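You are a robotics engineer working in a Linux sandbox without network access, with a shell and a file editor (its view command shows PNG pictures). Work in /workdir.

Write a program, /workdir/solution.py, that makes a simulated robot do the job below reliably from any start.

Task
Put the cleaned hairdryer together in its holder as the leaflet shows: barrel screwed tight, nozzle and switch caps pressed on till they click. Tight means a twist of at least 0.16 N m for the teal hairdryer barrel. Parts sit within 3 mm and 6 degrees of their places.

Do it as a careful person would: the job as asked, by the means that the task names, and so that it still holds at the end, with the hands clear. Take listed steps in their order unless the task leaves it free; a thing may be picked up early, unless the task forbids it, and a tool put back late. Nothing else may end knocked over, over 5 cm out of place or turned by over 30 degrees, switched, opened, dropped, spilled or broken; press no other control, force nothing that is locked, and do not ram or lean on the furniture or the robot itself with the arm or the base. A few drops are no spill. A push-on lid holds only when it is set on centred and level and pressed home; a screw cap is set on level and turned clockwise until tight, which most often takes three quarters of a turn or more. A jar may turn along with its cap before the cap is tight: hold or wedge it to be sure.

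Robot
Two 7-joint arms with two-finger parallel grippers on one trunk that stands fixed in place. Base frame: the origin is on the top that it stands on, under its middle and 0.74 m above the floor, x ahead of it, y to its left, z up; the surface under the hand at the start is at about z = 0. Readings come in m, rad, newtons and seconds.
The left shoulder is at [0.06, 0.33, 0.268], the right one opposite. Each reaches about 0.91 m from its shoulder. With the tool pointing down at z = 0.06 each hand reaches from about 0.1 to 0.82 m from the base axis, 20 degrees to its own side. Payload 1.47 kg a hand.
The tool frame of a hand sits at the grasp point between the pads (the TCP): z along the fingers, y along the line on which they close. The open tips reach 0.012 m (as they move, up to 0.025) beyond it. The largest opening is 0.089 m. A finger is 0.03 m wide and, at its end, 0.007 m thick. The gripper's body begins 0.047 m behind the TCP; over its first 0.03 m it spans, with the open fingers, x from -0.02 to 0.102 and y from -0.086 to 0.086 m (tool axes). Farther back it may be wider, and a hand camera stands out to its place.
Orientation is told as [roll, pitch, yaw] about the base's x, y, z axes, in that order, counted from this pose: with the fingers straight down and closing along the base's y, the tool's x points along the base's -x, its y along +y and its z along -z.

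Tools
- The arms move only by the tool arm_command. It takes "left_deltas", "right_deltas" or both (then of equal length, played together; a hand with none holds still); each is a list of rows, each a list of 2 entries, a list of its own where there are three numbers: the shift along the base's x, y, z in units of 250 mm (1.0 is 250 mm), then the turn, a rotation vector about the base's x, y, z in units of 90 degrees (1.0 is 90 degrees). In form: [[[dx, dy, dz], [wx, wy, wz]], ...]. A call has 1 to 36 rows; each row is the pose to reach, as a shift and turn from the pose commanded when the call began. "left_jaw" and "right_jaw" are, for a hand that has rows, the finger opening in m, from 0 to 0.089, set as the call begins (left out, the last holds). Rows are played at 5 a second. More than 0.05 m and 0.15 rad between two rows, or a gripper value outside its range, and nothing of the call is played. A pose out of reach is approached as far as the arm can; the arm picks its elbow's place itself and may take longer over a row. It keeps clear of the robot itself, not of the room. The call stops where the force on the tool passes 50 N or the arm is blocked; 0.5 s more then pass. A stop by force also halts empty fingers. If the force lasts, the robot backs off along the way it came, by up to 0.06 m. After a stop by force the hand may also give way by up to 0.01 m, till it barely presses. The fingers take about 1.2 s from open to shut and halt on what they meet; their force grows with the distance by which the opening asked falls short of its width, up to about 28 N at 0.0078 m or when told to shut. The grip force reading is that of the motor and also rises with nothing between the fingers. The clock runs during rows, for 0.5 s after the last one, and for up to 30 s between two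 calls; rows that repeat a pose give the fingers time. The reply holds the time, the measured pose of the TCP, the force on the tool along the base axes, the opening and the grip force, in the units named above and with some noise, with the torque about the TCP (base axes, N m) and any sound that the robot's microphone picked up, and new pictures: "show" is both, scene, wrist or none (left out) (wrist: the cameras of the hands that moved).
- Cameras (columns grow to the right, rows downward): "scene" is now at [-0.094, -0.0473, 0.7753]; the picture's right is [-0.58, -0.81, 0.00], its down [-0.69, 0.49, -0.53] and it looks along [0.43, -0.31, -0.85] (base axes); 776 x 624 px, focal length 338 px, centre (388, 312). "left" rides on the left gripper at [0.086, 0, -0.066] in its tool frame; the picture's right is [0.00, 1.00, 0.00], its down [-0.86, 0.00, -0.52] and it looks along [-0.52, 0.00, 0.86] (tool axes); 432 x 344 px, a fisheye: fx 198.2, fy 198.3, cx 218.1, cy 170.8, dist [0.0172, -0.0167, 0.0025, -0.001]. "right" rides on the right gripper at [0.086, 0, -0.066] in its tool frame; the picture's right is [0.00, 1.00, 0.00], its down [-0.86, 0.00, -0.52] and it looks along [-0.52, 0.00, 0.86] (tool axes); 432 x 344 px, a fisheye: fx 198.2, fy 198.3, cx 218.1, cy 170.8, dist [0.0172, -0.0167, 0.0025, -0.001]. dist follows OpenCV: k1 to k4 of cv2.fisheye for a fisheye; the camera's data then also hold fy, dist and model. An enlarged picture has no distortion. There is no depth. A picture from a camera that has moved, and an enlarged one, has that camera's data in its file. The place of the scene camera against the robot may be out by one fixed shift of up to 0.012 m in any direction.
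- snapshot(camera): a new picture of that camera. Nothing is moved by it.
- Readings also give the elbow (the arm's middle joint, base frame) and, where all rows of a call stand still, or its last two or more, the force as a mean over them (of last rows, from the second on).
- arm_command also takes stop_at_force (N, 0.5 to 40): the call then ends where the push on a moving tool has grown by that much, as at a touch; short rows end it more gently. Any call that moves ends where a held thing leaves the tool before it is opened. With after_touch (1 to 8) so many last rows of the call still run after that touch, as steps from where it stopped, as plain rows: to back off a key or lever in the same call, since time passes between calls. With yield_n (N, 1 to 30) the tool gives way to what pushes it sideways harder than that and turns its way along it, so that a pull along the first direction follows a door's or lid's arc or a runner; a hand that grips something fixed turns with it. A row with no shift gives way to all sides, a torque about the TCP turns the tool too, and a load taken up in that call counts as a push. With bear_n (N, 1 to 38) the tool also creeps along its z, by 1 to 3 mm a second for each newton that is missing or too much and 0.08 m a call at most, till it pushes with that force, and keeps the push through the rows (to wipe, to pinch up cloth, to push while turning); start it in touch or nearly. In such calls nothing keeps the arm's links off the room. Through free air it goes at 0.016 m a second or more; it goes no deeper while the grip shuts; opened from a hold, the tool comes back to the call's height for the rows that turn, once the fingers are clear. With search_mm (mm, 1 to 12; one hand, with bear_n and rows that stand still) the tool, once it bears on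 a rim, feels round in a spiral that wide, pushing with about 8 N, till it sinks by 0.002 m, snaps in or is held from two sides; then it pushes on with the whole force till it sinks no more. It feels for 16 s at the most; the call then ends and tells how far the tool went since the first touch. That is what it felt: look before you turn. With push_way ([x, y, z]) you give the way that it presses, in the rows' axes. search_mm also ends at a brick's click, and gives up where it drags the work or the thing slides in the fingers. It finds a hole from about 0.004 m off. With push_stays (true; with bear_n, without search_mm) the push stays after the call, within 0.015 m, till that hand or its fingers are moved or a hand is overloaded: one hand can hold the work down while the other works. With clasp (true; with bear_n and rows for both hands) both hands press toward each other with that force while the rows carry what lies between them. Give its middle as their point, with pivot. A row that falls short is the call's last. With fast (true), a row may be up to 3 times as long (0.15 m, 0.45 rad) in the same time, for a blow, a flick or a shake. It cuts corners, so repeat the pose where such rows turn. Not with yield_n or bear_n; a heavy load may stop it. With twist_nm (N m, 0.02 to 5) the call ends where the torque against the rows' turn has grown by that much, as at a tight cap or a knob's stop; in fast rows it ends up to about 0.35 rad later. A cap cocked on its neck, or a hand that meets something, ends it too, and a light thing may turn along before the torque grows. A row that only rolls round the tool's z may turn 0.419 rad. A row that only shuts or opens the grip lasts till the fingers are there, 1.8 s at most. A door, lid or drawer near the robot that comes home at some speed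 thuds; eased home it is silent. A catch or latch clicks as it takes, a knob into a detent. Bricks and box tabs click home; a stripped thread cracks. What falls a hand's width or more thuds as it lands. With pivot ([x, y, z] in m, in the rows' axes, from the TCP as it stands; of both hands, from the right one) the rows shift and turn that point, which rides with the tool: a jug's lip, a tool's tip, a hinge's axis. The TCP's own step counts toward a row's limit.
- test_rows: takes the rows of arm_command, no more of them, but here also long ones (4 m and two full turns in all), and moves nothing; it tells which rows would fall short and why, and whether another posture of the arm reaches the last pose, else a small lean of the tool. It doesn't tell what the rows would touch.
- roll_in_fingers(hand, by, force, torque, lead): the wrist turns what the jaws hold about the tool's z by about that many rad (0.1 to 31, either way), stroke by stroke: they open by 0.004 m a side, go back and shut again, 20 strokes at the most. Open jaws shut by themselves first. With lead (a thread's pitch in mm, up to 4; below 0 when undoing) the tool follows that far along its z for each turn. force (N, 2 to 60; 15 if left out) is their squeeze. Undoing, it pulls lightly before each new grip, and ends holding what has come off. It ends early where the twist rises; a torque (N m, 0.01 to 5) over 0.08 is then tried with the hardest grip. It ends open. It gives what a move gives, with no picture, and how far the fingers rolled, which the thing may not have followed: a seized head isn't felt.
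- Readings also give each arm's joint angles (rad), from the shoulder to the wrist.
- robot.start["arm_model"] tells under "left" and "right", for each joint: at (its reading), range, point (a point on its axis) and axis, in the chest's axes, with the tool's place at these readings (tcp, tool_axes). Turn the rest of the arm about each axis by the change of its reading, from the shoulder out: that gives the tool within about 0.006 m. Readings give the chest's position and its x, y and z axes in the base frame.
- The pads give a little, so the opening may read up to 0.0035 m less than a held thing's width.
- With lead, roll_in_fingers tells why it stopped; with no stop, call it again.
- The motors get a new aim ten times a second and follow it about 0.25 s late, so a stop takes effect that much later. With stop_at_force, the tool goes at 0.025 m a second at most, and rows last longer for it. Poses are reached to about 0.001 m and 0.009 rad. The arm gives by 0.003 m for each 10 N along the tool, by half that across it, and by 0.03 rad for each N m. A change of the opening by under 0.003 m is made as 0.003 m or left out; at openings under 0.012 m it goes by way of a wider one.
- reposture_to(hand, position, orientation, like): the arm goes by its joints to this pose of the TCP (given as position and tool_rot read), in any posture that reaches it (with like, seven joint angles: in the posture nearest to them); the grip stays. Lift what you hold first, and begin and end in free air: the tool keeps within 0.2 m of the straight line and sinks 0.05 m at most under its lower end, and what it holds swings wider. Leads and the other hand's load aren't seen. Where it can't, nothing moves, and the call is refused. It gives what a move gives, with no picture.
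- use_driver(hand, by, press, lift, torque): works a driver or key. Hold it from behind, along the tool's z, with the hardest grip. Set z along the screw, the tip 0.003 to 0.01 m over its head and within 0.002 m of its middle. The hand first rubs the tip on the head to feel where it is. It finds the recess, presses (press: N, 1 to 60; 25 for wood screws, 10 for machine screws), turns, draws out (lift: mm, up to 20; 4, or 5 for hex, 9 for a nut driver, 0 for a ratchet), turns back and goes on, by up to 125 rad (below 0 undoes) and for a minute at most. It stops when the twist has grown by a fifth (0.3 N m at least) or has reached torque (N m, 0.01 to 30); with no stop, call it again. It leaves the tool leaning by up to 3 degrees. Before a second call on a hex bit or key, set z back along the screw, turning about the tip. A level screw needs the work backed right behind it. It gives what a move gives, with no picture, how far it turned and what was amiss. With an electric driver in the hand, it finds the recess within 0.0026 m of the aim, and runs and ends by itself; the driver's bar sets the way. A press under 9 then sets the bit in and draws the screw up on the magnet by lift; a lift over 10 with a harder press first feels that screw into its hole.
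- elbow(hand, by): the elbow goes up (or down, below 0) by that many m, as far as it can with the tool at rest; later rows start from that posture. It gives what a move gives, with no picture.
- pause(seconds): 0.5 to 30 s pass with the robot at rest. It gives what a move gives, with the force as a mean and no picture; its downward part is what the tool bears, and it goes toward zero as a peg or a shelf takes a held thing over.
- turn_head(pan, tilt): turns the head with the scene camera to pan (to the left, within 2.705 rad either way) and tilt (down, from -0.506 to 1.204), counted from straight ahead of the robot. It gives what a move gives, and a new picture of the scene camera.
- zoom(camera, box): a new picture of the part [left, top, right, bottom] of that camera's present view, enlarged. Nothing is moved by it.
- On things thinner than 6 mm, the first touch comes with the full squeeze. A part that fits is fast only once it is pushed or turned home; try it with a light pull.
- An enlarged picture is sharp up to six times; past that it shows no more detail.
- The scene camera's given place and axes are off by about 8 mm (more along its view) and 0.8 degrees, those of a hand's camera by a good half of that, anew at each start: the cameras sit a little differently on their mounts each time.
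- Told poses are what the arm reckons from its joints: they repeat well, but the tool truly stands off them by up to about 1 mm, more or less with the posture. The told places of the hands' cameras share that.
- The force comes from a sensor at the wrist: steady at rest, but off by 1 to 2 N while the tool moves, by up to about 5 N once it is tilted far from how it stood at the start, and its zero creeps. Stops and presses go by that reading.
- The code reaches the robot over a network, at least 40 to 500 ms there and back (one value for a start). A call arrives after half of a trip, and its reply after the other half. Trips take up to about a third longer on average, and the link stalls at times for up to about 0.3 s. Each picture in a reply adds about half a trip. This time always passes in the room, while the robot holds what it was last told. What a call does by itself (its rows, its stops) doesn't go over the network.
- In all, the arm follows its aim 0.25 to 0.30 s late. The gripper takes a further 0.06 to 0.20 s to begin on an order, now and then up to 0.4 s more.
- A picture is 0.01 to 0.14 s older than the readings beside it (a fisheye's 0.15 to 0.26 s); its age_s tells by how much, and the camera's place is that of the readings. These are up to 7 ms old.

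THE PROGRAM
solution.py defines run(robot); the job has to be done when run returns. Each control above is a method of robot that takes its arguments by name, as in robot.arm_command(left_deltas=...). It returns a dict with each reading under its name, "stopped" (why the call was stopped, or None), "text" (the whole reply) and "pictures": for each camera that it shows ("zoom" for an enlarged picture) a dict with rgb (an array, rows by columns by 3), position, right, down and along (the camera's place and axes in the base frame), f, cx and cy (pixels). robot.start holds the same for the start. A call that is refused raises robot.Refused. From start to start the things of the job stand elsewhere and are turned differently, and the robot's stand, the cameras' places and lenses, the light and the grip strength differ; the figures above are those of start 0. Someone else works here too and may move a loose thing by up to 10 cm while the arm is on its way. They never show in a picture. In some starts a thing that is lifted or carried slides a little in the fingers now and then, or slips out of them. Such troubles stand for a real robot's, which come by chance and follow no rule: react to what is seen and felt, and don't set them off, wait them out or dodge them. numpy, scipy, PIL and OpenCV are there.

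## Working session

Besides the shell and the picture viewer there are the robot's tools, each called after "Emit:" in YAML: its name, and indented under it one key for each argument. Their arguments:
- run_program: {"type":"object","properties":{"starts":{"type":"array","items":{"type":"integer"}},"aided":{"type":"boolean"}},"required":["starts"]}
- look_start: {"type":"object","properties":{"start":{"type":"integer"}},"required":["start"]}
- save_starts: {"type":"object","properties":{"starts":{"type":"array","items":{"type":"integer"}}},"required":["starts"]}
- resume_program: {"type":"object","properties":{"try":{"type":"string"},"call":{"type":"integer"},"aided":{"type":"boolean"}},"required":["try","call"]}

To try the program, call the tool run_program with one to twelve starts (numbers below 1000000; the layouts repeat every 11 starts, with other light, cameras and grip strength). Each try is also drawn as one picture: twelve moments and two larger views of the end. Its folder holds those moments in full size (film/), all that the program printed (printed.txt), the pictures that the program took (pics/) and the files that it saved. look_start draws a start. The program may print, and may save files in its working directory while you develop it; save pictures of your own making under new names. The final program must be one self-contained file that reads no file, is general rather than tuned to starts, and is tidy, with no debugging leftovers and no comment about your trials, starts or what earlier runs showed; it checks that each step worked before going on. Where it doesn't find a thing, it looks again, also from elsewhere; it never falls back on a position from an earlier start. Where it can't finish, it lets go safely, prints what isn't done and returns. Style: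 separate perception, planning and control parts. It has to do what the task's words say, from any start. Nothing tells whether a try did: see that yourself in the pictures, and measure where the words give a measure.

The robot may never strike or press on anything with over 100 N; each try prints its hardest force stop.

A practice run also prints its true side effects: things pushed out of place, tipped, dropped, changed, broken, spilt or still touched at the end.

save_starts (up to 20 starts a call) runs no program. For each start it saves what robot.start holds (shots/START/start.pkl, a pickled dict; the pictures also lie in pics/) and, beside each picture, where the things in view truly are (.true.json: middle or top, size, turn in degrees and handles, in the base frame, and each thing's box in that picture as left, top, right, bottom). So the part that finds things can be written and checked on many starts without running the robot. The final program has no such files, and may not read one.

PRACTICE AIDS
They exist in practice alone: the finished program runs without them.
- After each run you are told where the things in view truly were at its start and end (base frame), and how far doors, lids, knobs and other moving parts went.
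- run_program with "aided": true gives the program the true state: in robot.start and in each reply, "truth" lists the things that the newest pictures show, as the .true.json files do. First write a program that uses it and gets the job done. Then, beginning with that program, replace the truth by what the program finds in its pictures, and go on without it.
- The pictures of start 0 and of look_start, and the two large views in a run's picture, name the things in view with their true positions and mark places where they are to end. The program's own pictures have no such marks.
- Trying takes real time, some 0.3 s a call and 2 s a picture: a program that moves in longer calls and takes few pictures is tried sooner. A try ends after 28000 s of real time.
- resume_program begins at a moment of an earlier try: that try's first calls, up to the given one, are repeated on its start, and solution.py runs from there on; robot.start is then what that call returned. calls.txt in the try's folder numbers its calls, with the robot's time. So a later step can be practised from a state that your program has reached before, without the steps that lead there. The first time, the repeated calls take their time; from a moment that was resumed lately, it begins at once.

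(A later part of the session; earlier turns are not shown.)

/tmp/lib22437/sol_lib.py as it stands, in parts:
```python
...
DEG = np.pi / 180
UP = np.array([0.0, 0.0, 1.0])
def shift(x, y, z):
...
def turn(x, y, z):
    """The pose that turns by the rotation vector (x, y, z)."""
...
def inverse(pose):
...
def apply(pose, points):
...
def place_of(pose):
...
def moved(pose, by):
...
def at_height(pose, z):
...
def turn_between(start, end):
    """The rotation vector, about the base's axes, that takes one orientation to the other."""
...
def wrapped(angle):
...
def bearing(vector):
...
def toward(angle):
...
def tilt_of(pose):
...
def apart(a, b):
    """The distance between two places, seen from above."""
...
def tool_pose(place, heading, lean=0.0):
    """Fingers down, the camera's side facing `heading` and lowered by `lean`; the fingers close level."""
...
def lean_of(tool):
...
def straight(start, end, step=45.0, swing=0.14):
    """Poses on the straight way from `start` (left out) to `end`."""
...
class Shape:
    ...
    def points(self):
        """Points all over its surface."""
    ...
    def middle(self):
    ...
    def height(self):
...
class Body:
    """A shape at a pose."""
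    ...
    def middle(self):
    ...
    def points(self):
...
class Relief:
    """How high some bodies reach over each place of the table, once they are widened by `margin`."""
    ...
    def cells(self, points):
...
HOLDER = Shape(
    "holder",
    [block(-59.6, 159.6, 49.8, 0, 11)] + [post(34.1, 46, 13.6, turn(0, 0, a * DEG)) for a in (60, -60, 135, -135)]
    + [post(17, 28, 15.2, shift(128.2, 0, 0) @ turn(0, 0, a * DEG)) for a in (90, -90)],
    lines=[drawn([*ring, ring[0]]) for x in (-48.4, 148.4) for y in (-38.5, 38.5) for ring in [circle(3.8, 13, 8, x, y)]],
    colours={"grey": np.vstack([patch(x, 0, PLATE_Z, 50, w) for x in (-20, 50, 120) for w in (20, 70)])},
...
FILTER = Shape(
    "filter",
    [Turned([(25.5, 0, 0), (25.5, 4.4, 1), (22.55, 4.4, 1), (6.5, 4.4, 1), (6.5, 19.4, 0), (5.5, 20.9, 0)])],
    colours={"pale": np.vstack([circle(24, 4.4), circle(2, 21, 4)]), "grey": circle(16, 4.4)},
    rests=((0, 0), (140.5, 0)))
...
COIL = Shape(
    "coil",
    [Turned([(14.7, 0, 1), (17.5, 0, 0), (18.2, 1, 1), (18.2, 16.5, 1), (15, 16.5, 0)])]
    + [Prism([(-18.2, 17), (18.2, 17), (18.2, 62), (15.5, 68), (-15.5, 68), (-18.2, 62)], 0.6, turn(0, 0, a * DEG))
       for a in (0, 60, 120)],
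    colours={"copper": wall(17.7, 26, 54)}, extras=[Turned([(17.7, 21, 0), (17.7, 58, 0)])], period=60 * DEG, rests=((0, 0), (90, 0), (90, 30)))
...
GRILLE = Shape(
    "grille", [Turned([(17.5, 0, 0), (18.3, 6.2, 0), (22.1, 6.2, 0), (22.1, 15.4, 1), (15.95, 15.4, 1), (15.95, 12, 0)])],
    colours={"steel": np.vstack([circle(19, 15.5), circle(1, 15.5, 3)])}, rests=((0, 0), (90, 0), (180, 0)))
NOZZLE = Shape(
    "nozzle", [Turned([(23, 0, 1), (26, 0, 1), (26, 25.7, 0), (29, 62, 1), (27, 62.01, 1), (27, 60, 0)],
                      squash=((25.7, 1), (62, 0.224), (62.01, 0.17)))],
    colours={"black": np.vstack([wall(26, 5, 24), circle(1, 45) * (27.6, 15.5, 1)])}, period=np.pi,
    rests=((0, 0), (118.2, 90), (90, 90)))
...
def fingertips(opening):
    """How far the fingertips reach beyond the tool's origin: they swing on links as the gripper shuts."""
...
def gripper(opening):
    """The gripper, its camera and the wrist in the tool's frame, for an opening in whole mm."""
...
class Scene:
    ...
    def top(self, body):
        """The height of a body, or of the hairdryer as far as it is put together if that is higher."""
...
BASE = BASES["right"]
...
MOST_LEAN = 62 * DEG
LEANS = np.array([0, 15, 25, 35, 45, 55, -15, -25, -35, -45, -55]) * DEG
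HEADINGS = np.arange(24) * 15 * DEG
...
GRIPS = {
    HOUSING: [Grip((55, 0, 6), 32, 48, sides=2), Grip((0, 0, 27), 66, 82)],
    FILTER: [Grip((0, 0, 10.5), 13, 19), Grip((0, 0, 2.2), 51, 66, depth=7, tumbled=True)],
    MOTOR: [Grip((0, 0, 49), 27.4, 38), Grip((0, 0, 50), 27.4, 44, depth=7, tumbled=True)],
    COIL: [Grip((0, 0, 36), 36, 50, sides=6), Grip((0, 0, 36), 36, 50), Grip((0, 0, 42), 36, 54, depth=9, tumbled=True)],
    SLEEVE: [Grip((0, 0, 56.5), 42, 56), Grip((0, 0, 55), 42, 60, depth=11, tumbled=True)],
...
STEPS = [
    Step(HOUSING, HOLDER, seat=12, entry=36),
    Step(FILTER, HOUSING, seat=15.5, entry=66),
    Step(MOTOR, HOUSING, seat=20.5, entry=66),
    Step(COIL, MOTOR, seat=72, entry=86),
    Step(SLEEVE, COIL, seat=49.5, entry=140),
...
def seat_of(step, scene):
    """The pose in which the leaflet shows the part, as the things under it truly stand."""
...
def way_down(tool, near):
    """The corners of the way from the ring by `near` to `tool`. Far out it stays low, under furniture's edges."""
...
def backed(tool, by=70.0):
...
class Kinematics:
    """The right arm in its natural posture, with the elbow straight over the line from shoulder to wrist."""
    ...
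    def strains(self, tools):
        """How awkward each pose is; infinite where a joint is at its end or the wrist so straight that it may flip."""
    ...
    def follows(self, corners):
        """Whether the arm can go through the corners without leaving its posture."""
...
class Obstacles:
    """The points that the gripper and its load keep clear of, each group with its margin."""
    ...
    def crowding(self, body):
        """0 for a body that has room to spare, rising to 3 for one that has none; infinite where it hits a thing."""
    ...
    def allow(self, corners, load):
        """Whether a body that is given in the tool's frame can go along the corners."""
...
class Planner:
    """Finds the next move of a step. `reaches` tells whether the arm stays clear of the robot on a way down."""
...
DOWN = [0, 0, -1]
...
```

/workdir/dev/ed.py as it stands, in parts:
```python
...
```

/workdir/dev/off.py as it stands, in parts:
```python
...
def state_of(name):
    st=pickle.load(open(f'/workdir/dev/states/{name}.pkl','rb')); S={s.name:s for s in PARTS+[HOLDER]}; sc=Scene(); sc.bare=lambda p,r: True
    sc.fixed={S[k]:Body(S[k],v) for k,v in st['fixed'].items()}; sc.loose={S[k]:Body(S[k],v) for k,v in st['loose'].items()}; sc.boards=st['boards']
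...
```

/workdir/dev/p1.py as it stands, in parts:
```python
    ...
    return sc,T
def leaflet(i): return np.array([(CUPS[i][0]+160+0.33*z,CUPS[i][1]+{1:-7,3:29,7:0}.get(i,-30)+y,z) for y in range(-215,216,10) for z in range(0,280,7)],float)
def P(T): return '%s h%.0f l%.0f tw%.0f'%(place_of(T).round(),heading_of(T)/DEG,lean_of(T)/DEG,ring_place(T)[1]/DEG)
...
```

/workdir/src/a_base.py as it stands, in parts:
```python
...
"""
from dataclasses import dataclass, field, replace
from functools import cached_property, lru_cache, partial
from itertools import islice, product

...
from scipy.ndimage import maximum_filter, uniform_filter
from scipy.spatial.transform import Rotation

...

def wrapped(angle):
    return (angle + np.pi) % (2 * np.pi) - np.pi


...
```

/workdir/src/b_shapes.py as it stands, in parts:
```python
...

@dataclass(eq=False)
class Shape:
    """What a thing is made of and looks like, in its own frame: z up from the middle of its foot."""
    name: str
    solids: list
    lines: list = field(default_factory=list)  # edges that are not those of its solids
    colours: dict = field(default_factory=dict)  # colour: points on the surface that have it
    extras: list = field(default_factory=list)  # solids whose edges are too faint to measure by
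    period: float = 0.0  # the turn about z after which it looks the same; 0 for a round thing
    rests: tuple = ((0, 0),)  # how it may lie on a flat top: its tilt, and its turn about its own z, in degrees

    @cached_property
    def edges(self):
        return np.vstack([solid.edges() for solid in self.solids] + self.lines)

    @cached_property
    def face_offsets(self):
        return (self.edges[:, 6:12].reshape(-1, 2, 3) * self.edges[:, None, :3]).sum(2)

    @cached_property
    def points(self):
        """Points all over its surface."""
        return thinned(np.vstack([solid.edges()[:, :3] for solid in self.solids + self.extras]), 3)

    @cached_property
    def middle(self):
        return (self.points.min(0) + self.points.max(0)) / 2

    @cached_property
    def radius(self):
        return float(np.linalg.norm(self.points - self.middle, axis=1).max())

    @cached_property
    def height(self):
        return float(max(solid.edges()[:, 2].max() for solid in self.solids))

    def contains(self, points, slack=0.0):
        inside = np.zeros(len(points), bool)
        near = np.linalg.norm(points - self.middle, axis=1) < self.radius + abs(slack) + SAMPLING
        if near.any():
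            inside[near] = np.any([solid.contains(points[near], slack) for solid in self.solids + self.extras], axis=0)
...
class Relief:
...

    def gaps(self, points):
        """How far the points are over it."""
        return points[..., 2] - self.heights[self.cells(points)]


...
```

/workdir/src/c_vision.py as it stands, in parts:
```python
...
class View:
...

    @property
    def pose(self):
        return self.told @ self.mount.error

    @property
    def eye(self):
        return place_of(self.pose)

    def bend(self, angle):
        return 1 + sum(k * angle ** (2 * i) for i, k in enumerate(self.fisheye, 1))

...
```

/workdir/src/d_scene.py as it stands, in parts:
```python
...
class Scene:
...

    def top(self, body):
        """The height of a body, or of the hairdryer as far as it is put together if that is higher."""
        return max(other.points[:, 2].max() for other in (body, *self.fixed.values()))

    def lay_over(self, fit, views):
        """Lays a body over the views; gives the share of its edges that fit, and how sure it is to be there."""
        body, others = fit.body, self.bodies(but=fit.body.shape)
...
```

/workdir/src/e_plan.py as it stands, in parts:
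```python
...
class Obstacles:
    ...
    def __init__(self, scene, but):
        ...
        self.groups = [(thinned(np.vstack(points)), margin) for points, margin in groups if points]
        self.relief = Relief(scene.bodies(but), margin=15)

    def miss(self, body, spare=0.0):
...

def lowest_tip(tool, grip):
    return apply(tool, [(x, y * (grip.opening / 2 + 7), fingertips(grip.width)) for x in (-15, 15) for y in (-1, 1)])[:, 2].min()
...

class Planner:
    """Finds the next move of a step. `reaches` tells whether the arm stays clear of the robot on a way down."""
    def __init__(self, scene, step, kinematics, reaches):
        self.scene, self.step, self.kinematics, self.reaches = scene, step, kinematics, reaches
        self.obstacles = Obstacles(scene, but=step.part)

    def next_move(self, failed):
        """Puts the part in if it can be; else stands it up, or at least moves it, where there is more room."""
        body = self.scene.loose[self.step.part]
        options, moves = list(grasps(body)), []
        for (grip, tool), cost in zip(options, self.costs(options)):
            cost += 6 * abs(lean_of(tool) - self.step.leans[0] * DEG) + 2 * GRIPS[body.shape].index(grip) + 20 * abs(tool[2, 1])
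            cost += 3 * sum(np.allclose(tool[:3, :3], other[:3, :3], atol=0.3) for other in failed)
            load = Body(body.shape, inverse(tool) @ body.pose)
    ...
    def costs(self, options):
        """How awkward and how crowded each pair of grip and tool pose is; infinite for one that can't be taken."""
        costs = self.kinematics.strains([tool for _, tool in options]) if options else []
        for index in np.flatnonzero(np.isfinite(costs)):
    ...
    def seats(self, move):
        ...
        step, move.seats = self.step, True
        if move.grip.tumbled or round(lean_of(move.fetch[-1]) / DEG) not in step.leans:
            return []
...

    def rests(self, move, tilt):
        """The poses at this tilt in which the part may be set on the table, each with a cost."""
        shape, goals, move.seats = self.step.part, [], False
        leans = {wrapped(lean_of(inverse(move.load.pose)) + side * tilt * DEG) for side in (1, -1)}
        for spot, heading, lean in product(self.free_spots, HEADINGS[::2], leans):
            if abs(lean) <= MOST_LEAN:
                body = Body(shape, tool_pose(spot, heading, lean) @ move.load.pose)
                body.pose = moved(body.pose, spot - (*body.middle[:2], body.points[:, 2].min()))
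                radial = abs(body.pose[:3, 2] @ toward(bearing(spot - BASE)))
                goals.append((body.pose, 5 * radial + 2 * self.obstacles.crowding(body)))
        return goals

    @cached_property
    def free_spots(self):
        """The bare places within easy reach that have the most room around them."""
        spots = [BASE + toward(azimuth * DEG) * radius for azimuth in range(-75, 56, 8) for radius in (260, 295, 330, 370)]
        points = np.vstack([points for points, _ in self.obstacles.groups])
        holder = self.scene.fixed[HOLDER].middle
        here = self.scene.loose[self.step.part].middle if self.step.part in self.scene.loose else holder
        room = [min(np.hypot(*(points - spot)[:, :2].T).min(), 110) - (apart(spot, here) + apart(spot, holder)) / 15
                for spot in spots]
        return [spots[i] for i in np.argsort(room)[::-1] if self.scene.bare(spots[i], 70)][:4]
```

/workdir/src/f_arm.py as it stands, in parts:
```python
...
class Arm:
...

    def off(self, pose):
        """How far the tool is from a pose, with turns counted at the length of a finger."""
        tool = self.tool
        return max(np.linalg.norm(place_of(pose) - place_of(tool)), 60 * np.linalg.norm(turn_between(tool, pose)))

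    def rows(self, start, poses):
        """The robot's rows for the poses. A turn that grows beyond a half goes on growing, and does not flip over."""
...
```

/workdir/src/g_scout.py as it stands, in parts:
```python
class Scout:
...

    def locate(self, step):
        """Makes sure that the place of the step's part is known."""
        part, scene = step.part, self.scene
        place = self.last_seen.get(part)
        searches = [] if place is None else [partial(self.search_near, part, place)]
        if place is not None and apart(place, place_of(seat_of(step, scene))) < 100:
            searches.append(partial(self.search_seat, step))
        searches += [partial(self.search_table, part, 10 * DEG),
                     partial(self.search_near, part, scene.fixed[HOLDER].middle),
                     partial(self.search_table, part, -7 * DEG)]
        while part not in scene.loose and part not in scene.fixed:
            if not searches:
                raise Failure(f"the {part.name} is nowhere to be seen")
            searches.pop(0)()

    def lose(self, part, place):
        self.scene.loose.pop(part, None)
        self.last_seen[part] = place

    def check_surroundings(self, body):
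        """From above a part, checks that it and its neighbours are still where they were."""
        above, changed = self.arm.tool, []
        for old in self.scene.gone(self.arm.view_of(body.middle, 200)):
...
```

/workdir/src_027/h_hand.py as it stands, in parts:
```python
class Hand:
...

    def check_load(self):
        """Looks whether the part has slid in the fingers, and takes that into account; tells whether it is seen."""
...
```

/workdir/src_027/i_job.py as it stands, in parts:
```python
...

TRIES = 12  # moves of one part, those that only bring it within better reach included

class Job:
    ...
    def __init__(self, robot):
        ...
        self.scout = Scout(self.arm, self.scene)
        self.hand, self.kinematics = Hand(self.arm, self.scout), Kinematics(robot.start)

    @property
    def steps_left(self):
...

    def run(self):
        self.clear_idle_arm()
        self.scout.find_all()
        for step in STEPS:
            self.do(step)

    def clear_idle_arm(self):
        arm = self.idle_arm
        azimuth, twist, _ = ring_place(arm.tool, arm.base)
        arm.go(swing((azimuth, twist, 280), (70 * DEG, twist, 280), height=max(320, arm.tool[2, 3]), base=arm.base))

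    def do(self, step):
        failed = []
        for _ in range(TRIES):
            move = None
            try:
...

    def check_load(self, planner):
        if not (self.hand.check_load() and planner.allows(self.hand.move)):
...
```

```bash
cd /workdir/dev; sed -i 's/CUPS\[i\]\[0\]+160+0.33\*z/CUPS[i][0]+154+0.57*z/' p1.py; cat > /tmp/e.py <<'E'
import sys; sys.path.insert(0,'/workdir/dev')
from ed import *
between('e','def lowest_tip','class Planner','''@dataclass
class Drag:
    """How the shut fingers come down on a part that they can't get round, and by how much they then draw it along."""
    fetch: list
    stroke: np.ndarray


def lowest_tip(tool, grip):
    corners = [(x, y * (grip.opening / 2 + 7), fingertips(grip.width)) for x in (-15, 15) for y in (-1, 1)]
    return apply(tool, corners)[:, 2].min()


def upright_grasps(body, grip):
    """The tool's poses for a grip on a body that stands, be it askew. The fingers stay over its foot."""
    sides = HEADINGS[::24 // grip.sides, None] + HEADINGS[1] * np.arange(-grip.fan, grip.fan + 1)
    for heading, lean in product(sides.ravel(), LEANS):
        aside = np.clip(14 * np.sin(lean), -6, 6)
        tool = tool_pose(grip.point, heading, lean) @ shift(-aside, 0, -fingertips(grip.width))
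        yield body.pose @ moved(tool, UP * max(2.2 - lowest_tip(tool, grip), 0))


def tumbled_grasps(body, grip):
    """The same for a body that lies or is upside down. The tool may be rolled away from what stands beside it."""
    lying, floor = is_lying(body), body.points[:, 2].min() + 2.2
    headings = bearing(body.pose[:3, 2]) + HEADINGS[::12 if lying else 1]
    stances = [(lean, 0) for lean in LEANS] + [(0, -0.25), (0, 0.25)] * (lying and not body.shape.period)
    for heading, (lean, roll), aside in product(headings, stances, (0, -10, 10)):
        tool = tool_pose(apply(body.pose, grip.point), heading, lean)
        tool = body.pose @ turn(0, 0, roll) @ inverse(body.pose) @ tool
        tool = tool @ shift(-aside, 0, grip.depth - fingertips(grip.width))
        lift = max(floor - lowest_tip(tool, grip), 0)
        if lift <= grip.depth:
            yield moved(tool, UP * lift)


def grasps(body):
    """The grips that suit a body as it rests, each with a pose of the tool."""
    tilt = tilt_of(body.pose)
    return [(grip, tool) for grip in GRIPS[body.shape] if (tilt > 0.5 if grip.tumbled else tilt < 0.7)
            for tool in (tumbled_grasps if grip.tumbled else upright_grasps)(body, grip)]


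''')
sub('e','options, moves = list(grasps(body)), []','options, moves = grasps(body), []')
sub('e','''    @property
    def tool(self):
        return self.goal @ inverse(self.load.pose)
''','''    @property
    def tool(self):
        return self.goal @ inverse(self.load.pose)

    @property
    def lean(self):
        """The tool's lean against the part."""
        return lean_of(inverse(self.load.pose))
''')
sub('e','round(lean_of(move.fetch[-1]) / DEG) not in step.leans','round(move.lean / DEG) not in step.leans')
between('e','    def rests(self','@@@@' and None,'''    def rests(self, move, tilt):
        """The poses at this tilt in which the part may be set on the table, each with a cost."""
        shape, goals, move.seats = self.step.part, [], False
        leans = {wrapped(move.lean + side * tilt * DEG) for side in (1, -1)}
        for spot, heading, lean in product(self.free_spots, HEADINGS[::2], leans):
            if abs(lean) <= MOST_LEAN:
                body = Body(shape, tool_pose(spot, heading, lean) @ move.load.pose)
                body.pose = moved(body.pose, spot - (*body.middle[:2], body.points[:, 2].min()))
                outlook = self.outlook(tuple(spot), round(bearing(body.pose[:3, 2]), 1)) if tilt > 80 else 0
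                goals.append((body.pose, outlook + 2 * self.obstacles.crowding(body)))
        return goals

    def outlook(self, spot, heading):
        """The cost of the slanting grip that will stand the part up, if it lies on a spot with its top that way."""
        grip, place = GRIPS[self.step.part][-1], spot + 35 * toward(heading) + UP * 45
        tools = tool_pose(place, heading, 45 * DEG), tool_pose(place, heading + np.pi, -45 * DEG)
        return min(*self.costs([(grip, tool) for tool in tools]), 10)

    @cached_property
    def free_spots(self):
        """A few bare places within easy reach that have the most room around them, other than where the part is."""
        scene, obstacles = self.scene, np.vstack([points for points, _ in self.obstacles.groups])
        holder, part = scene.fixed[HOLDER].middle, scene.loose.get(self.step.part)
        here, chosen = holder if part is None else part.middle, []

        def worth(spot):
            room = np.hypot(*(obstacles - spot)[:, :2].T).min()
            return min(room, 110) - (apart(spot, here) + apart(spot, holder)) / 15

        spots = [BASE + toward(angle * DEG) * radius for angle in range(-75, 56, 8) for radius in (260, 295, 330, 370)]
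        for spot in sorted(spots, key=worth, reverse=True):
            if len(chosen) < 5 and all(apart(spot, other) > 55 for other in chosen) and scene.bare(spot, 70):
                chosen.append(spot)
        return chosen

    def drag(self):
        """Plans to draw the part toward more room, or into easier reach; gives None if it can't be touched."""
        body, hand = self.scene.loose[self.step.part], Body(gripper(0), np.eye(4))
        others, options = KDTree(np.vstack([points for points, _ in self.obstacles.groups])), []
        rolls = is_lying(body) and body.shape is not NOZZLE
        sideways = bearing(body.pose[:3, 2]) + np.pi / 2
        for way in map(toward, sideways + HEADINGS[::12 if rolls else 1]):
            room = np.minimum(others.query(body.points + 25 * way)[0], 30).mean()
            outside = max(abs(apart(body.middle + 25 * way, BASE) - 320) - 60, 0)
            options.append((outside / 10 - room, way))
        for _, way in sorted(options, key=lambda pair: pair[0])[:len(options) // 4 + 1]:
            for back, heading, lean in product((0.5 * body.middle[2] * rolls, 0), HEADINGS[::6], LEANS[[0, 1, 6]]):
                tip = body.middle - back * way
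                tip[2] = Relief([body], margin=5).height(tip)
                tool = tool_pose(tip, bearing(way) + heading, lean) @ shift(0, 0, -fingertips(0))
                drag = Drag(way_down(tool, backed(tool, 40)), way * (2 * back + 20))
                corners = drag.fetch + [moved(tool, drag.stroke)]
                if self.kinematics.follows(corners) and self.obstacles.allow(corners, hand) and self.reaches(drag.fetch):
                    return drag
        return None
''')
sub('e','''        self.obstacles = Obstacles(scene, but=step.part)
''','''        self.obstacles, self.outlook = Obstacles(scene, but=step.part), lru_cache(None)(self.outlook)
''')
sub('a','from scipy.spatial.transform import Rotation','from scipy.spatial import KDTree\nfrom scipy.spatial.transform import Rotation')
sub('b','''    def gaps(self, points):
        """How far the points are over it."""
        return points[..., 2] - self.heights[self.cells(points)]
''','''    def height(self, places):
        return self.heights[self.cells(places)]

    def gaps(self, points):
        """How far the points are over it."""
        return points[..., 2] - self.height(points)
''')
E
python3 /tmp/e.py; cat exp1.py; cat p4.py
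```

```text
# ---- experiment: tumble parts, find them, stand them up again
def _truth(job,part):
    r=job.arm.robot.snapshot(camera='right'); key=part.name.replace(' cap',' switch cap')
    return ([t for t in r.get('truth') or [] if key in t['name']] or [None])[0]
def _tumble(job,step,tilt,high):
    part=step.part; body=job.scene.loose[part]; job.arm.ascend(); pl=job.planner(step); opts=list(grasps(body)); C=pl.costs(opts)
    for k in np.argsort(C):
        grip,tool=opts[k]
        if not np.isfinite(C[k]) or abs(lean_of(tool))<(tilt-62.5)*DEG: continue
        m=Move(grip,way_down(tool,backed(tool)),Body(part,inverse(tool)@body.pose))
        if gripper(round(grip.width+2)).contains(m.load.points).any(): continue
        for h in high:
            goals=[(moved(g,UP*h),c) for g,c in pl.rests(m,tilt)]
            if pl.completes(m,tool,goals) and pl.fetches(m):
                job.hand.pick(m); job.hand.carry(); job.arm.go([m.tool],10); b=job.hand.release(); job.scout.lose(part,b.middle); _note('TUMBLED',part.name,tilt,h); return b.middle
    _note('no tumble',part.name)
def _exp(job):
    job.clear_idle_arm(); job.scout.find_all(); v=_VARIANT(job); _note('variant',v)
    for step in _STEPS:
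        part=step.part; at=None
        for _ in range(3):
            try: at=_tumble(job,step,*((90,(2,12,25)) if v==0 else (116,(12,25,45)))); break
            except Setback as e: _note('setback',e); job.free_hand(step); job.scout.locate(step)
        if at is None: continue
        for n in range(5):
            try:
                job.free_hand(step)
                if part not in job.scene.loose:
                    ok=job.scout.search_near(part,job.scout.last_seen[part]); job.scout.hover(job.scout.last_seen[part]); t=_truth(job,part)
                    b=job.scene.loose.get(part); _note('FOUND',part.name,b and (b.middle,round(tilt_of(b.pose)/DEG),round(bearing(b.pose[:3,2])/DEG)),'TRUTH',t and (t['centre'],t['tilt'],t['yaw']))
                    if t and t['tilt']>20:
                        c=np.array(t['centre'])*1000; job.scout.hover(c); job.scout.look_around(Body(part,shift(*(c-part.middle))),130,[-1.5,1.5]); _note('LOOKED')
                    if not ok or (t and abs(t['tilt']-tilt_of(b.pose)/DEG)>25):
                        if t: job.scene.loose[part]=Body(part,shift(*(np.array(t['centre'])*1000-part.middle)))
                        break
                if tilt_of(job.scene.loose[part].pose)<0.1: break
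                job.arm.ascend(); pl=job.planner(step); m=pl.next_move([])
                if not m: break
                job.hand.pick(m); job.hand.carry(); job.check_load(pl); job.hand.set_down(); t=_truth(job,part); _note('SET',round(tilt_of(m.goal)/DEG),'TRUTH',t and (t['centre'],t['tilt'],t['yaw']))
            except Setback as e: _note('setback',e)
_STEPS=[STEPS[i] for i in (1,2,3,4,6,7,8,9)]
_VARIANT=lambda job: 0 if job.scene.fixed[HOLDER].place[1]>-150 else 1
Job.run=_exp
Planner.seats=lambda s,m: []
# offline: can each part be got upright from each rest?
from p1 import *
i=1; sc,T=scene_of(i); sc.fixed[HOLDER]=Body(HOLDER,shift(*CUPS[i],0)@turn(0,0,-np.pi/2)); sc.loose={}
K=Kinematics(pickle.load(open(f'/workdir/shots/{i}/start.pkl','rb')))
st=STEPS[int(sys.argv[1])]; sc.fixed[HOUSING]=Body(HOUSING,seat_of(STEPS[0],sc))
for s in STEPS[1:int(sys.argv[1])]: sc.fixed[s.part]=Body(s.part,seat_of(s,sc))
for rest in st.part.rests[1:]:
  for h in (0,90,180):
    sc.loose[st.part]=Body(st.part,rest_pose(st.part,rest,h*DEG,(380,-400))); out=[]; t=time.time()
    for n in range(5):
        m=Planner(sc,st,K,lambda w:True).next_move([])
        if not m: out.append('NONE'); break
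        if m.seats: out.append('seat'); break
        tl=tilt_of(m.goal)/DEG; out.append('l%.0f>%.0f x%.0f tw%.0f>%.0f tilt%.0f'%(lean_of(m.fetch[-1])/DEG,lean_of(m.tool)/DEG,apply(m.load.pose,m.grip.point)[0],ring_place(m.fetch[-1])[1]/DEG,ring_place(m.tool)[1]/DEG,tl))
        r=(0,0) if tl<60 else min(st.part.rests,key=lambda r:abs(r[0]-tl))
        sc.loose[st.part]=Body(st.part,rest_pose(st.part,r,bearing(m.goal[:3,2]),Body(st.part,m.goal).middle))
    print(st.part.name,rest,h,' | '.join(out),'%.0fs'%(time.time()-t))
    if rest[0]==180: break
```

```bash
cd /workdir/dev; cat > /tmp/e.py <<'E'
import sys; sys.path.insert(0,'/workdir/dev')
from ed import *
between('e','    def drag(self',None,'''    def drag(self):
        """Plans to draw the part toward more room and easier reach; gives None if it can't even be touched."""
        body, hand = self.scene.loose[self.step.part], Body(gripper(0), np.eye(4))
        others, relief = KDTree(self.obstacles.points), Relief([body], margin=5)
        rolls = is_lying(body) and body.shape is not NOZZLE

        def worth(way):
            room = np.minimum(others.query(body.points + 25 * way)[0], 30).mean()
            return room - max(abs(apart(body.middle + 25 * way, BASE) - 320) - 60, 0) / 10

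        ways = [toward(bearing(body.pose[:3, 2]) + np.pi / 2 + angle) for angle in HEADINGS[::12 if rolls else 1]]
        ways = sorted(ways, key=worth, reverse=True)[:len(ways) // 4 + 1]
        backs = (body.middle[2] / 2, 0) if rolls else (0,)
        for way, back, lean, side in product(ways, backs, LEANS[[0, 1, 6]], HEADINGS[::6]):
            tip = (body.middle - back * way) * (1, 1, 0)
            tool = tool_pose(tip + UP * relief.height(tip), bearing(way) + side, lean) @ shift(0, 0, -fingertips(0))
            drag = Drag(way_down(tool, backed(tool, 40)), way * (2 * back + 20))
            corners = [*drag.fetch, moved(tool, drag.stroke)]
            if self.kinematics.follows(corners) and self.obstacles.allow(corners, hand) and self.reaches(drag.fetch):
                return drag
        return None

''')
sub('e','''        self.relief = Relief(scene.bodies(but), margin=15)
''','''        self.points = np.vstack([points for points, _ in self.groups])
        self.relief = Relief(scene.bodies(but), margin=15)
''')
sub('e','''        scene, obstacles = self.scene, np.vstack([points for points, _ in self.obstacles.groups])
        holder, part = scene.fixed[HOLDER].middle, scene.loose.get(self.step.part)
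        here, chosen = holder if part is None else part.middle, []
''','''        scene, chosen = self.scene, []
        holder, here = scene.fixed[HOLDER].middle, scene.loose.get(self.step.part, scene.fixed[HOLDER]).middle
''')
sub('e','room = np.hypot(*(obstacles - spot)','room = np.hypot(*(self.obstacles.points - spot)')
sub('e','"""A few bare places within easy reach that have the most room around them, other than where the part is."""','"""A few bare places within easy reach that have the most room around them."""')
sub('h','''    def check_load(self):''','''    def drag(self, body, drag):
        """Draws a part along under the shut fingers."""
        arm = self.arm
        arm.jaws(0)
        arm.travel(drag.fetch[1])
        self.scout.check_surroundings(body)
        arm.go([drag.fetch[2]], 25)
        self.scout.lose(body.shape, body.middle + drag.stroke)
        if arm.feel(moved(drag.fetch[-1], UP * -6), force=3, step=2.5):
            arm.follow(straight(arm.tool, moved(arm.tool, drag.stroke), 2), bear_n=4, push_way=DOWN)
        arm.go([moved(arm.tool, UP * 40)], 10)

    def check_load(self):''')
between('i','    def run(self):','    def clear_idle_arm','''    def run(self):
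        self.clear_idle_arm()
        self.scout.find_all()
        moves = Counter()
        while self.steps_left:
            step = self.steps_left[0]
            moves[step] += 1
            if moves[step] > MOST_MOVES:
                raise Failure(f"the {step.part.name} did not get into its place in {MOST_MOVES} moves")
            try:
                self.advance(step)
            except Setback as setback:
                print(f"Setback: {setback}.")

''')
between('i','    def do(self, step):','    def check_load(self, planner)','''    def advance(self, step):
        """Makes one move with the step's part: into its place, or to where it can be taken better."""
        self.free_hand(step)
        self.scout.locate(step)
        if step.part in self.scene.fixed:
            print(f"The {step.part.name} has fallen into its place.")
            return
        self.arm.ascend()
        planner = self.planner(step)
        move = planner.next_move(self.tried[step])
        if move is None:
            self.make_room(planner)
            return
        self.tried[step].append(move.fetch[-1])
        self.hand.pick(move)
        self.hand.carry()
        if move.seats:
            self.fit(step, planner)
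        else:
            self.check_load(planner)
            self.hand.set_down()

    def make_room(self, planner):
        body, drag = self.scene.loose[planner.step.part], planner.drag()
        if drag is None:
            self.scout.lose(body.shape, body.middle)
            raise Setback(f"the {body.shape.name} can't be got at where it is")
        print(f"The fingers can't get round the {body.shape.name}: it is drawn to where there is more room.")
        self.hand.drag(body, drag)

''')
sub('i','TRIES = 12  # moves of one part','MOST_MOVES = 14  # of one part')
sub('i','''        self.hand, self.kinematics = Hand(self.arm, self.scout), Kinematics(robot.start)
''','''        self.hand, self.kinematics = Hand(self.arm, self.scout), Kinematics(robot.start)
        self.tried = {step: [] for step in STEPS}  # the tool's poses in the grasps made so far
''')
sub('a','from dataclasses import','from collections import Counter\nfrom dataclasses import')
sub('e','def next_move(self, failed):','def next_move(self, tried):')
sub('e','''cost += 3 * sum(np.allclose(tool[:3, :3], other[:3, :3], atol=0.3) for other in failed)''','''cost += 3 * sum(np.allclose(tool, other, atol=0.3 + shift(15, 15, 15) - np.eye(4)) for other in tried)''')
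E
python3 /tmp/e.py; python3 - <<'E'
import numpy as np
print(np.allclose(np.eye(4),np.eye(4),atol=np.ones((4,4))))
E
```

```text
True
```

```bash
cd /workdir/dev; cat > /tmp/e.py <<'E'
import sys; sys.path.insert(0,'/workdir/dev')
from ed import *
sub('e','''cost += 3 * sum(np.allclose(tool, other, atol=0.3 + shift(15, 15, 15) - np.eye(4)) for other in tried)''','''cost += 3 * sum(distance(tool, other) < 20 for other in tried)''')
sub('a','''def wrapped(angle):''','''def distance(start, end):
    """How far apart two poses are, with turns counted at the length of a finger."""
    return max(np.linalg.norm(place_of(end) - place_of(start)), 60 * np.linalg.norm(turn_between(start, end)))


def wrapped(angle):''')
between('f','    def off(self, pose):','    def rows(','''    def off(self, pose):
        return distance(self.tool, pose)

''')
between('d','    def top(self, body):','    def lay_over','''    def top(self, body):
        """The height of a body, of what lies close to it, or of the hairdryer so far, whichever is highest."""
        close = [other for other in self.loose.values() if apart(other.middle, body.middle) < 90]
        return max(other.points[:, 2].max() for other in (body, *close, *self.fixed.values()))

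''')
between('g','    def locate(self, step):','    def lose(','''    def locate(self, step):
        """Finds a part that has gone missing: near where it was lost, on its seat, or anywhere on the table."""
        part, scene, seat = step.part, self.scene, place_of(seat_of(step, self.scene))
        place = self.last_seen.get(part, seat)
        over_seat = apart(place, seat) < 100
        searches = [partial(self.search_near, part, place), *[partial(self.search_seat, step)] * over_seat,
                    partial(self.search_table, part, 10 * DEG), partial(self.search_near, part, seat),
                    partial(self.search_table, part, -7 * DEG)]
        while part not in scene.loose and part not in scene.fixed:
            if not searches:
                raise Failure(f"the {part.name} is nowhere to be seen")
            searches.pop(0)()
        if over_seat and part in scene.loose and apart(scene.loose[part].middle, seat) > 60:
            self.inspect_again(STEPS[STEPS.index(step) - 1])

    def inspect_again(self, step):
        """Checks that a part which only rests in its place was not knocked from it by a falling one."""
        if step.part in self.scene.fixed and not step.fastening:
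            self.hover(self.scene.fixed[step.part].place)
            self.inspect(step, self.scene.fixed.pop(step.part))

''')
sub('i','''        self.scout.locate(step)
        if step.part in''','''        if step.part not in self.scene.loose:
            self.scout.locate(step)
        if step.part in''')
E
python3 /tmp/e.py; sed -n 1,60p /workdir/src/i_job.py | head -5; (for i in 0 1 2 3 4 5; do python3 p1.py $i; done > /tmp/a.txt 2>&1 & for i in 6 7 8 9 10; do python3 p1.py $i; done > /tmp/b.txt 2>&1; wait); cat /tmp/a.txt /tmp/b.txt | grep -v True | cut -c1-150; grep -c True /tmp/a.txt /tmp/b.txt
```

```text
# ======================================================================================================================
# The job
# ======================================================================================================================

MOST_MOVES = 14  # of one part, those that only bring it within better reach included
0 filter [ 182. -166.   35.] h49 l15 tw-3 -> [239. -92.  35.] h60 l15 tw6 False top 64 9 3.9s
0 barrel [ 283. -569.   34.] h-47 l0 tw0 -> [349. -96.  34.] h120 l0 tw81 False top 196 30 1.1s
0 barrel [347. -93.  32.] h120 l35 tw61 -> [ 358. -112.   68.] h120 l-61 tw116 False top 233 31 0.6s
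1 barrel [ 348. -336.   34.] h-12 l-0 tw-11 -> [ 369. -531.   34.] h240 l-0 tw-87 False top 59 19 1.0s
1 barrel [ 371. -528.   32.] h60 l35 tw71 -> [ 360. -547.   68.] h60 l-61 tw124 False top 100 31 0.5s
1 nozzle [ 244. -402.   31.] h-14 l15 tw5 -> [ 294. -449.   31.] h-30 l15 tw-2 False top 59 9 0.4s
2 nozzle [ 228. -351.   31.] h-21 l25 tw-8 -> [ 196. -556.   31.] h-60 l25 tw-1 False top 83 19 0.5s
3 barrel [ 233. -647.   32.] h215 l35 tw-63 -> [ 209. -668.   68.] h210 l-61 tw-116 False top 126 28 0.5s
3 nozzle [  80. -457.   30.] h-84 l35 tw-1 -> [ 166. -576.   30.] h-60 l35 tw4 False top 66 17 0.5s
4 filter [ 212. -352.   34.] h-59 l35 tw-26 -> [ 217. -591.   34.] h-60 l35 tw-1 False top 95 19 1.1s
4 barrel NONE [ 445.   -214.     28.61] 0.5s
5 barrel [ 331. -574.   34.] h1 l-0 tw43 -> [ 261. -641.   34.] h210 l-0 tw-93 False top 59 27 0.7s
5 barrel [ 265. -639.   32.] h30 l35 tw66 -> [ 255. -644.   68.] h210 l-61 tw-122 False top 122 40 0.4s
6 barrel [ 415. -565.   32.] h96 l35 tw111 -> [ 209. -668.   68.] h210 l-61 tw-116 False top 219 49 0.7s
7 barrel [ 203. -556.   33.] h-89 l15 tw-25 -> [ 220. -618.   33.] h30 l15 tw80 False top 98 23 1.1s
7 barrel [ 216. -621.   32.] h210 l35 tw-65 -> [ 209. -668.   68.] h210 l-61 tw-116 False top 100 28 0.5s
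8 barrel [ 352. -530.   32.] h262 l-35 tw-87 -> [ 328. -524.   68.] h240 l61 tw-53 False top 100 31 0.6s
8 nozzle [ 176. -525.   31.] h-59 l15 tw0 -> [ 195. -555.   31.] h-60 l15 tw-1 False top 59 7 0.4s
9 filter [ 143. -438.   34.] h-48 l35 tw2 -> [ 132. -589.   34.] h-60 l35 tw9 False top 89 16 1.2s
9 barrel [ 204. -784.   32.] h147 l35 tw-127 -> [ 160. -685.   68.] h210 l-61 tw-109 False top 145 30 0.9s
10 barrel [ 408. -538.   34.] h-39 l-0 tw-8 -> [ 357. -553.   34.] h240 l-0 tw-83 False top 66 20 0.9s
10 barrel [ 355. -556.   32.] h240 l35 tw-63 -> [ 360. -547.   68.] h60 l-61 tw124 False top 150 40 0.5s
/tmp/a.txt:59
/tmp/b.txt:50
```

```bash
cd /workdir/dev; cat > p6.py <<'E'
# offline: drags
from p1 import *
def show(sc,K,st,n=3):
    for _ in range(n):
        t=time.time(); pl=Planner(sc,st,K,lambda w:True); b=sc.loose[st.part]; m=pl.next_move([])
        print(st.part.name,b.middle.round(),'h%.0f'%(bearing(b.pose[:3,2])/DEG),end=' ')
        if m: print('MOVE',P(m.fetch[-1]),'->',P(m.tool),m.seats,'%.1fs'%(time.time()-t)); return
        d=pl.drag(); print('DRAG',d and (P(d.fetch[-1]),d.stroke.round()),'%.1fs'%(time.time()-t))
        if not d: return
        b.pose=moved(b.pose,d.stroke*0.5)
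for name,st,c,h in (('027_start18_423',STEPS[5],None,None),('028_start45_233',STEPS[4],None,None),('028_start44_338',STEPS[4],(398,-455),103)):
    sc,K,m,last=state_of(name)
    if c: sc.loose[st.part]=Body(st.part,shift(*c,28)@turn(0,0,h*DEG)@turn(0,80*DEG,0)@shift(*-st.part.middle))
    print(name,st.part in sc.loose); 
    if st.part in sc.loose: show(sc,K,st)
sc,K,m,last=state_of('028_start42_575'); sc.loose[GRILLE]=Body(GRILLE,shift(287,-443,167)@turn(0,0,138*DEG)@turn(0,20*DEG,0)@shift(*-GRILLE.middle)); show(sc,K,STEPS[6])
sc,K,m,last=state_of('028_start43_124'); sc.loose[FILTER]=Body(FILTER,shift(328,-168,77)@shift(*-FILTER.middle)); show(sc,K,STEPS[1])
i=4; sc,T=scene_of(i); sc.fixed[HOLDER]=Body(HOLDER,shift(*CUPS[i],0)@turn(0,0,-np.pi/2)); sc.boards=leaflet(i); K=Kinematics(pickle.load(open(f'/workdir/shots/{i}/start.pkl','rb')))
for s in STEPS[:5]: sc.fixed[s.part]=Body(s.part,seat_of(s,sc)); del sc.loose[s.part]
show(sc,K,STEPS[5])
i=7; sc,T=scene_of(i); sc.fixed[HOLDER]=Body(HOLDER,shift(*CUPS[i],0)@turn(0,0,-np.pi/2)); sc.boards=leaflet(i); K=Kinematics(pickle.load(open(f'/workdir/shots/{i}/start.pkl','rb')))
for s in STEPS[:3]: sc.fixed[s.part]=Body(s.part,seat_of(s,sc)); del sc.loose[s.part]
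for h in (150,-30):
  sc.loose[COIL]=Body(COIL,rest_pose(COIL,(90,0),h*DEG,(258,-66)))
  for n in range(5):
    m=Planner(sc,STEPS[3],K,lambda w:True).next_move([]); print(h,m and (P(m.fetch[-1]),P(m.tool),m.seats,round(tilt_of(m.goal)/DEG)))
    if not m or m.seats: break
    sc.loose[COIL]=Body(COIL,m.goal)
E
python3 p6.py > /tmp/a.txt 2>&1 & (for s in 1 2 3 4 6 7 8; do python3 p4.py $s; done > /tmp/b.txt 2>&1); wait; cat /tmp/a.txt /tmp/b.txt | cut -c1-200
```

```text
027_start18_423 True
barrel [ 463. -447.   29.] h90 DRAG ('[ 477. -447.   78.] h270 l-0 tw-74', array([-49.,   0.,   0.])) 1.1s
barrel [ 439. -447.   29.] h90 MOVE [ 439. -434.   34.] h270 l-0 tw-75 -> [ 215. -664.   34.] h210 l-0 tw-85 False 1.6s
028_start45_233 True
sleeve [ 476. -311.   21.] h-88 DRAG ('[ 486. -310.   66.] h-88 l-0 tw-90', array([-41.,  -2.,   0.])) 0.7s
sleeve [ 455. -312.   21.] h-88 DRAG ('[ 466. -311.   66.] h-88 l-0 tw-91', array([-41.,  -2.,   0.])) 0.8s
sleeve [ 435. -312.   21.] h-88 DRAG ('[ 424. -313.   65.] h2 l-0 tw-1', array([41.,  2.,  0.])) 0.7s
028_start44_338 True
sleeve [ 398. -455.   28.] h103 MOVE [ 395. -441.   41.] h-77 l-25 tw-75 -> [ 302. -102.   62.] h-30 l55 tw-47 False 1.9s
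grille [ 287. -443.  167.] h138 MOVE [ 284. -440.  191.] h-42 l5 tw-15 -> [ 290. -443.  186.] h-30 l25 tw-3 True 1.0s
filter [ 328. -168.   77.] h0 MOVE [ 328. -168.  102.] h30 l-0 tw-1 -> [ 337. -190.   51.] h30 l-0 tw3 True 2.0s
barrel [ 445. -214.   29.] h78 DRAG ('[ 459. -217.   78.] h258 l-0 tw-118', array([-48.,  10.,   0.])) 0.6s
barrel [ 421. -209.   29.] h78 MOVE [ 424. -197.   34.] h78 l0 tw58 -> [ 240. -653.   34.] h210 l-0 tw-89 False 1.9s
150 ('[251. -62.  33.] h-30 l0 tw-85', '[ 380. -144.   33.] h-60 l-0 tw-90', False, 90)
150 ('[ 375. -136.   31.] h120 l35 tw68', '[ 377. -140.   51.] h-60 l-55 tw-119', False, 0)
150 ('[ 384. -151.   60.] h0 l0 tw-29', '[ 335. -290.  132.] h30 l-0 tw22', True, 0)
-30 ('[272. -74.  31.] h-30 l35 tw-59', '[ 377. -140.   51.] h-60 l-55 tw-119', False, 0)
-30 ('[ 384. -151.   60.] h-0 l0 tw-29', '[ 335. -290.  132.] h30 l-0 tw22', True, 0)
filter (140.5, 0) 0 l0>0 x-0 tw13>-88 tilt140 | l35>-56 x-0 tw-66>123 tilt50 | seat 2s
filter (140.5, 0) 90 l35>-56 x-0 tw77>123 tilt50 | seat 1s
filter (140.5, 0) 180 l-0>-0 x-0 tw12>78 tilt140 | l35>-56 x0 tw-78>123 tilt50 | seat 3s
motor (90, 0) 0 l15>-55 x0 tw10>122 tilt20 | seat 1s
motor (90, 0) 90 l35>-55 x-0 tw73>123 tilt0 | seat 2s
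motor (90, 0) 180 l0>-18 x0 tw13>108 tilt108 | l35>-53 x-0 tw-63>121 tilt20 | seat 2s
motor (108.3, 0) 0 l15>15 x-0 tw10>31 tilt108 | l35>-53 x-0 tw25>121 tilt20 | seat 2s
motor (108.3, 0) 90 l-55>53 x-1 tw-117>23 tilt0 | seat 1s
motor (108.3, 0) 180 l-0>-0 x10 tw13>97 tilt108 | l35>-53 x-0 tw-63>121 tilt20 | seat 3s
coil (90, 0) 0 l-0>-0 x0 tw12>-86 tilt90 | l35>-55 x-0 tw-64>122 tilt0 | seat 2s
coil (90, 0) 90 l35>-55 x-0 tw75>122 tilt0 | seat 1s
coil (90, 0) 180 l0>-0 x0 tw13>94 tilt90 | l35>-55 x0 tw-64>122 tilt0 | seat 1s
coil (90, 30) 0 l-0>0 x0 tw12>-86 tilt90 | l35>-55 x-0 tw-64>122 tilt0 | seat 1s
coil (90, 30) 90 l35>-55 x0 tw75>122 tilt0 | seat 1s
coil (90, 30) 180 l-0>-0 x0 tw13>94 tilt90 | l35>-55 x0 tw-64>122 tilt0 | seat 1s
sleeve (90, 0) 0 l-0>-0 x0 tw12>-86 tilt90 | l35>-55 x0 tw-64>122 tilt0 | seat 2s
sleeve (90, 0) 90 l35>-55 x-0 tw75>122 tilt0 | seat 1s
sleeve (90, 0) 180 l0>-0 x0 tw13>94 tilt90 | l35>-55 x0 tw-64>122 tilt0 | seat 1s
grille (90, 0) 0 l15>-50 x-0 tw10>121 tilt25 | seat 1s
grille (90, 0) 90 l35>-55 x-10 tw74>122 tilt0 | seat 1s
grille (90, 0) 180 l0>40 x0 tw12>7 tilt50 | seat 1s
grille (180, 0) 0 l-55>35 x-12 tw-125>-64 tilt90 | l35>-55 x-10 tw59>122 tilt0 | seat 4s
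nozzle (118.2, 90) 0 l0>-0 x0 tw13>59 tilt118 | l35>-58 x0 tw40>124 tilt25 | seat 2s
nozzle (118.2, 90) 90 l45>-61 x0 tw72>124 tilt12 | seat 1s
nozzle (118.2, 90) 180 l-0>0 x0 tw12>77 tilt118 | l45>-61 x0 tw-74>124 tilt12 | seat 1s
nozzle (90, 90) 0 l15>-50 x-0 tw11>122 tilt25 | seat 1s
nozzle (90, 90) 90 l25>-53 x0 tw85>122 tilt12 | seat 1s
nozzle (90, 90) 180 l-0>-28 x0 tw12>118 tilt118 | l45>-61 x-0 tw-54>124 tilt12 | seat 1s
red cap (90, 0) 0 l-0>-60 x-10 tw12>124 tilt30 | seat 2s
red cap (90, 0) 90 l-0>-60 x-10 tw101>124 tilt30 | seat 2s
red cap (90, 0) 180 l15>15 x1 tw10>-80 tilt90 | l-0>-60 x-10 tw85>124 tilt30 | seat 3s
red cap (180, 0) 0 l-55>10 x-12 tw-125>60 tilt115 | l-0>-60 x-10 tw-107>124 tilt30 | seat 10s
```

```bash
cd /workdir/dev; cat > /tmp/e.py <<'E'
import sys; sys.path.insert(0,'/workdir/dev')
from ed import *
between('e','    def drag(self',None,'''    def nudge(self):
        """Plans to shift the part toward where it can be taken; gives None if it can't even be touched."""
        body, hand = self.scene.loose[self.step.part], Body(gripper(0), np.eye(4))
        ways = [toward(bearing(body.pose[:3, 2]) + angle) for angle in HEADINGS[::6 if is_lying(body) else 3]]
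        costs, relief = [self.prospect(body, way) for way in ways], Relief([body], margin=5)
        for way in [ways[index] for index in np.argsort(costs)[:np.isfinite(costs).sum()]]:
            rear = ((body.middle - body.points) @ way).max()
            for back, lean, side in product((rear + 19, rear / 2, 0), LEANS[[0, 1, 6]], HEADINGS[::6]):
                tip, on_top = (body.middle - back * way) * (1, 1, 0), back < rear
                tip[2] = relief.height(tip) if on_top else body.points[:, 2].min() + 6
                tool = tool_pose(tip, bearing(way) + side, lean) @ shift(0, 0, -fingertips(0))
                fetch = way_down(tool, moved(tool, UP * (body.points[:, 2].max() - tip[2] + 25)))
                corners = [*fetch, moved(tool, 42 * way)]
                if self.kinematics.follows(corners) and self.obstacles.allow(corners, hand) and self.reaches(fetch):
                    return Nudge(fetch, 42 * way, on_top)
        return None

    def prospect(self, body, way):
        """The cost of the best grasp that shifting a body this way would allow; infinite if the way is blocked."""
        places = (Body(body.shape, moved(body.pose, by * way)) for by in (25, 50, 75))
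        free = list(takewhile(partial(self.obstacles.miss, spare=-2), places))
        return min((min([*self.costs(grasps(there)) + 3 * count, 40 + abs(apart(there.middle, BASE) - 320) / 20 - count])
                    for count, there in enumerate(free)), default=np.inf)

''')
between('e','class Drag:','def lowest_tip','''class Nudge:
    """How the shut fingers shift a part that they can't get round: they push it from behind, or draw it from on top."""
    fetch: list
    stroke: np.ndarray
    on_top: bool


''')
sub('e','''        self.points = np.vstack([points for points, _ in self.groups])
''','''        self.points = np.vstack([points for points, _ in self.groups])
''')
sub('e','costs = self.kinematics.strains([tool for _, tool in options]) if options else []','costs = self.kinematics.strains([tool for _, tool in options]) if options else np.zeros(0)')
sub('a','from scipy.spatial import KDTree\n','')
sub('a','import islice, product','import islice, product, takewhile')
between('h','    def drag(self','    def check_load(self):','''    def nudge(self, body, nudge):
        """Shifts a part with the shut fingers."""
        arm = self.arm
        arm.jaws(0)
        arm.travel(nudge.fetch[1])
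        self.scout.check_surroundings(body)
        arm.go([nudge.fetch[2]], 25)
        self.scout.lose(body.shape, body.middle + nudge.stroke)
        if arm.feel(moved(nudge.fetch[3], UP * -6 * nudge.on_top), force=3, step=2.5):
            arm.follow(straight(arm.tool, moved(arm.tool, nudge.stroke), 2), bear_n=4, push_way=DOWN)
        elif not nudge.on_top:
            arm.feel(moved(nudge.fetch[3], nudge.stroke), force=6, step=2)
        arm.go([at_height(arm.tool, nudge.fetch[2][2, 3])], 10)

''')
between('i','    def make_room(self','    def check_load(self, planner)','''    def make_room(self, planner):
        body, nudge = self.scene.loose[planner.step.part], planner.nudge()
        if nudge is None:
            self.scout.lose(body.shape, body.middle)
            raise Setback(f"the {body.shape.name} can't be got at where it is")
        print(f"The fingers can't get round the {body.shape.name}, so they shift it first.")
        self.hand.nudge(body, nudge)

''')
sub('/workdir/dev/p6.py',"d=pl.drag(); print('DRAG',d and (P(d.fetch[-1]),d.stroke.round())","d=pl.nudge(); print('NUDGE',d and (P(d.fetch[-1]),d.stroke.round(),d.on_top)")
sub('/workdir/dev/p6.py',"d.stroke*0.5","d.stroke*(0.5 if d.on_top else 0.8)")
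sub('/workdir/dev/p6.py',"def show(sc,K,st,n=3)","def show(sc,K,st,n=5)")
E
python3 /tmp/e.py; python3 p6.py 2>&1 | head -16 | cut -c1-200
```

```text
027_start18_423 True
barrel [ 463. -447.   29.] h90 NUDGE ('[ 479. -447.   77.] h270 l-0 tw-74', array([-42.,   0.,   0.]), np.True_) 1.4s
barrel [ 442. -447.   29.] h90 MOVE [ 442. -424.   34.] h270 l-0 tw-76 -> [ 224. -659.   34.] h210 l-0 tw-86 False 1.2s
028_start45_233 True
sleeve [ 476. -311.   21.] h-88 NUDGE ('[ 486. -310.   66.] h-88 l-0 tw-90', array([-42.,  -2.,   0.]), np.True_) 1.3s
sleeve [ 455. -312.   21.] h-88 NUDGE ('[ 452. -247.   30.] h-88 l-0 tw-100', array([  2., -42.,   0.]), np.False_) 2.4s
sleeve [ 456. -345.   21.] h-88 MOVE [ 456. -355.   34.] h-88 l0 tw-84 -> [ 263. -595.   34.] h240 l-0 tw-67 False 2.0s
028_start44_338 True
sleeve [ 398. -455.   28.] h103 MOVE [ 395. -441.   41.] h-77 l-25 tw-75 -> [ 302. -102.   62.] h-30 l55 tw-47 False 0.9s
grille [ 287. -443.  167.] h138 MOVE [ 284. -440.  191.] h-42 l5 tw-15 -> [ 290. -443.  186.] h-30 l25 tw-3 True 0.7s
filter [ 328. -168.   77.] h0 MOVE [ 328. -168.  102.] h30 l-0 tw-1 -> [ 337. -190.   51.] h30 l-0 tw3 True 0.9s
barrel [ 445. -214.   29.] h78 NUDGE ('[ 460. -142.   30.] h258 l-0 tw-127', array([ -9., -41.,   0.]), np.False_) 2.3s
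barrel [ 438. -247.   29.] h78 MOVE [ 441. -235.   34.] h78 l0 tw64 -> [ 240. -653.   34.] h210 l-0 tw-89 False 1.3s
150 ('[251. -62.  33.] h-30 l0 tw-85', '[ 380. -144.   33.] h-60 l-0 tw-90', False, 90)
150 ('[ 375. -136.   31.] h120 l35 tw68', '[ 377. -140.   51.] h-60 l-55 tw-119', False, 0)
150 ('[ 384. -151.   60.] h0 l0 tw-29', '[ 335. -290.  132.] h30 l-0 tw22', True, 0)
```

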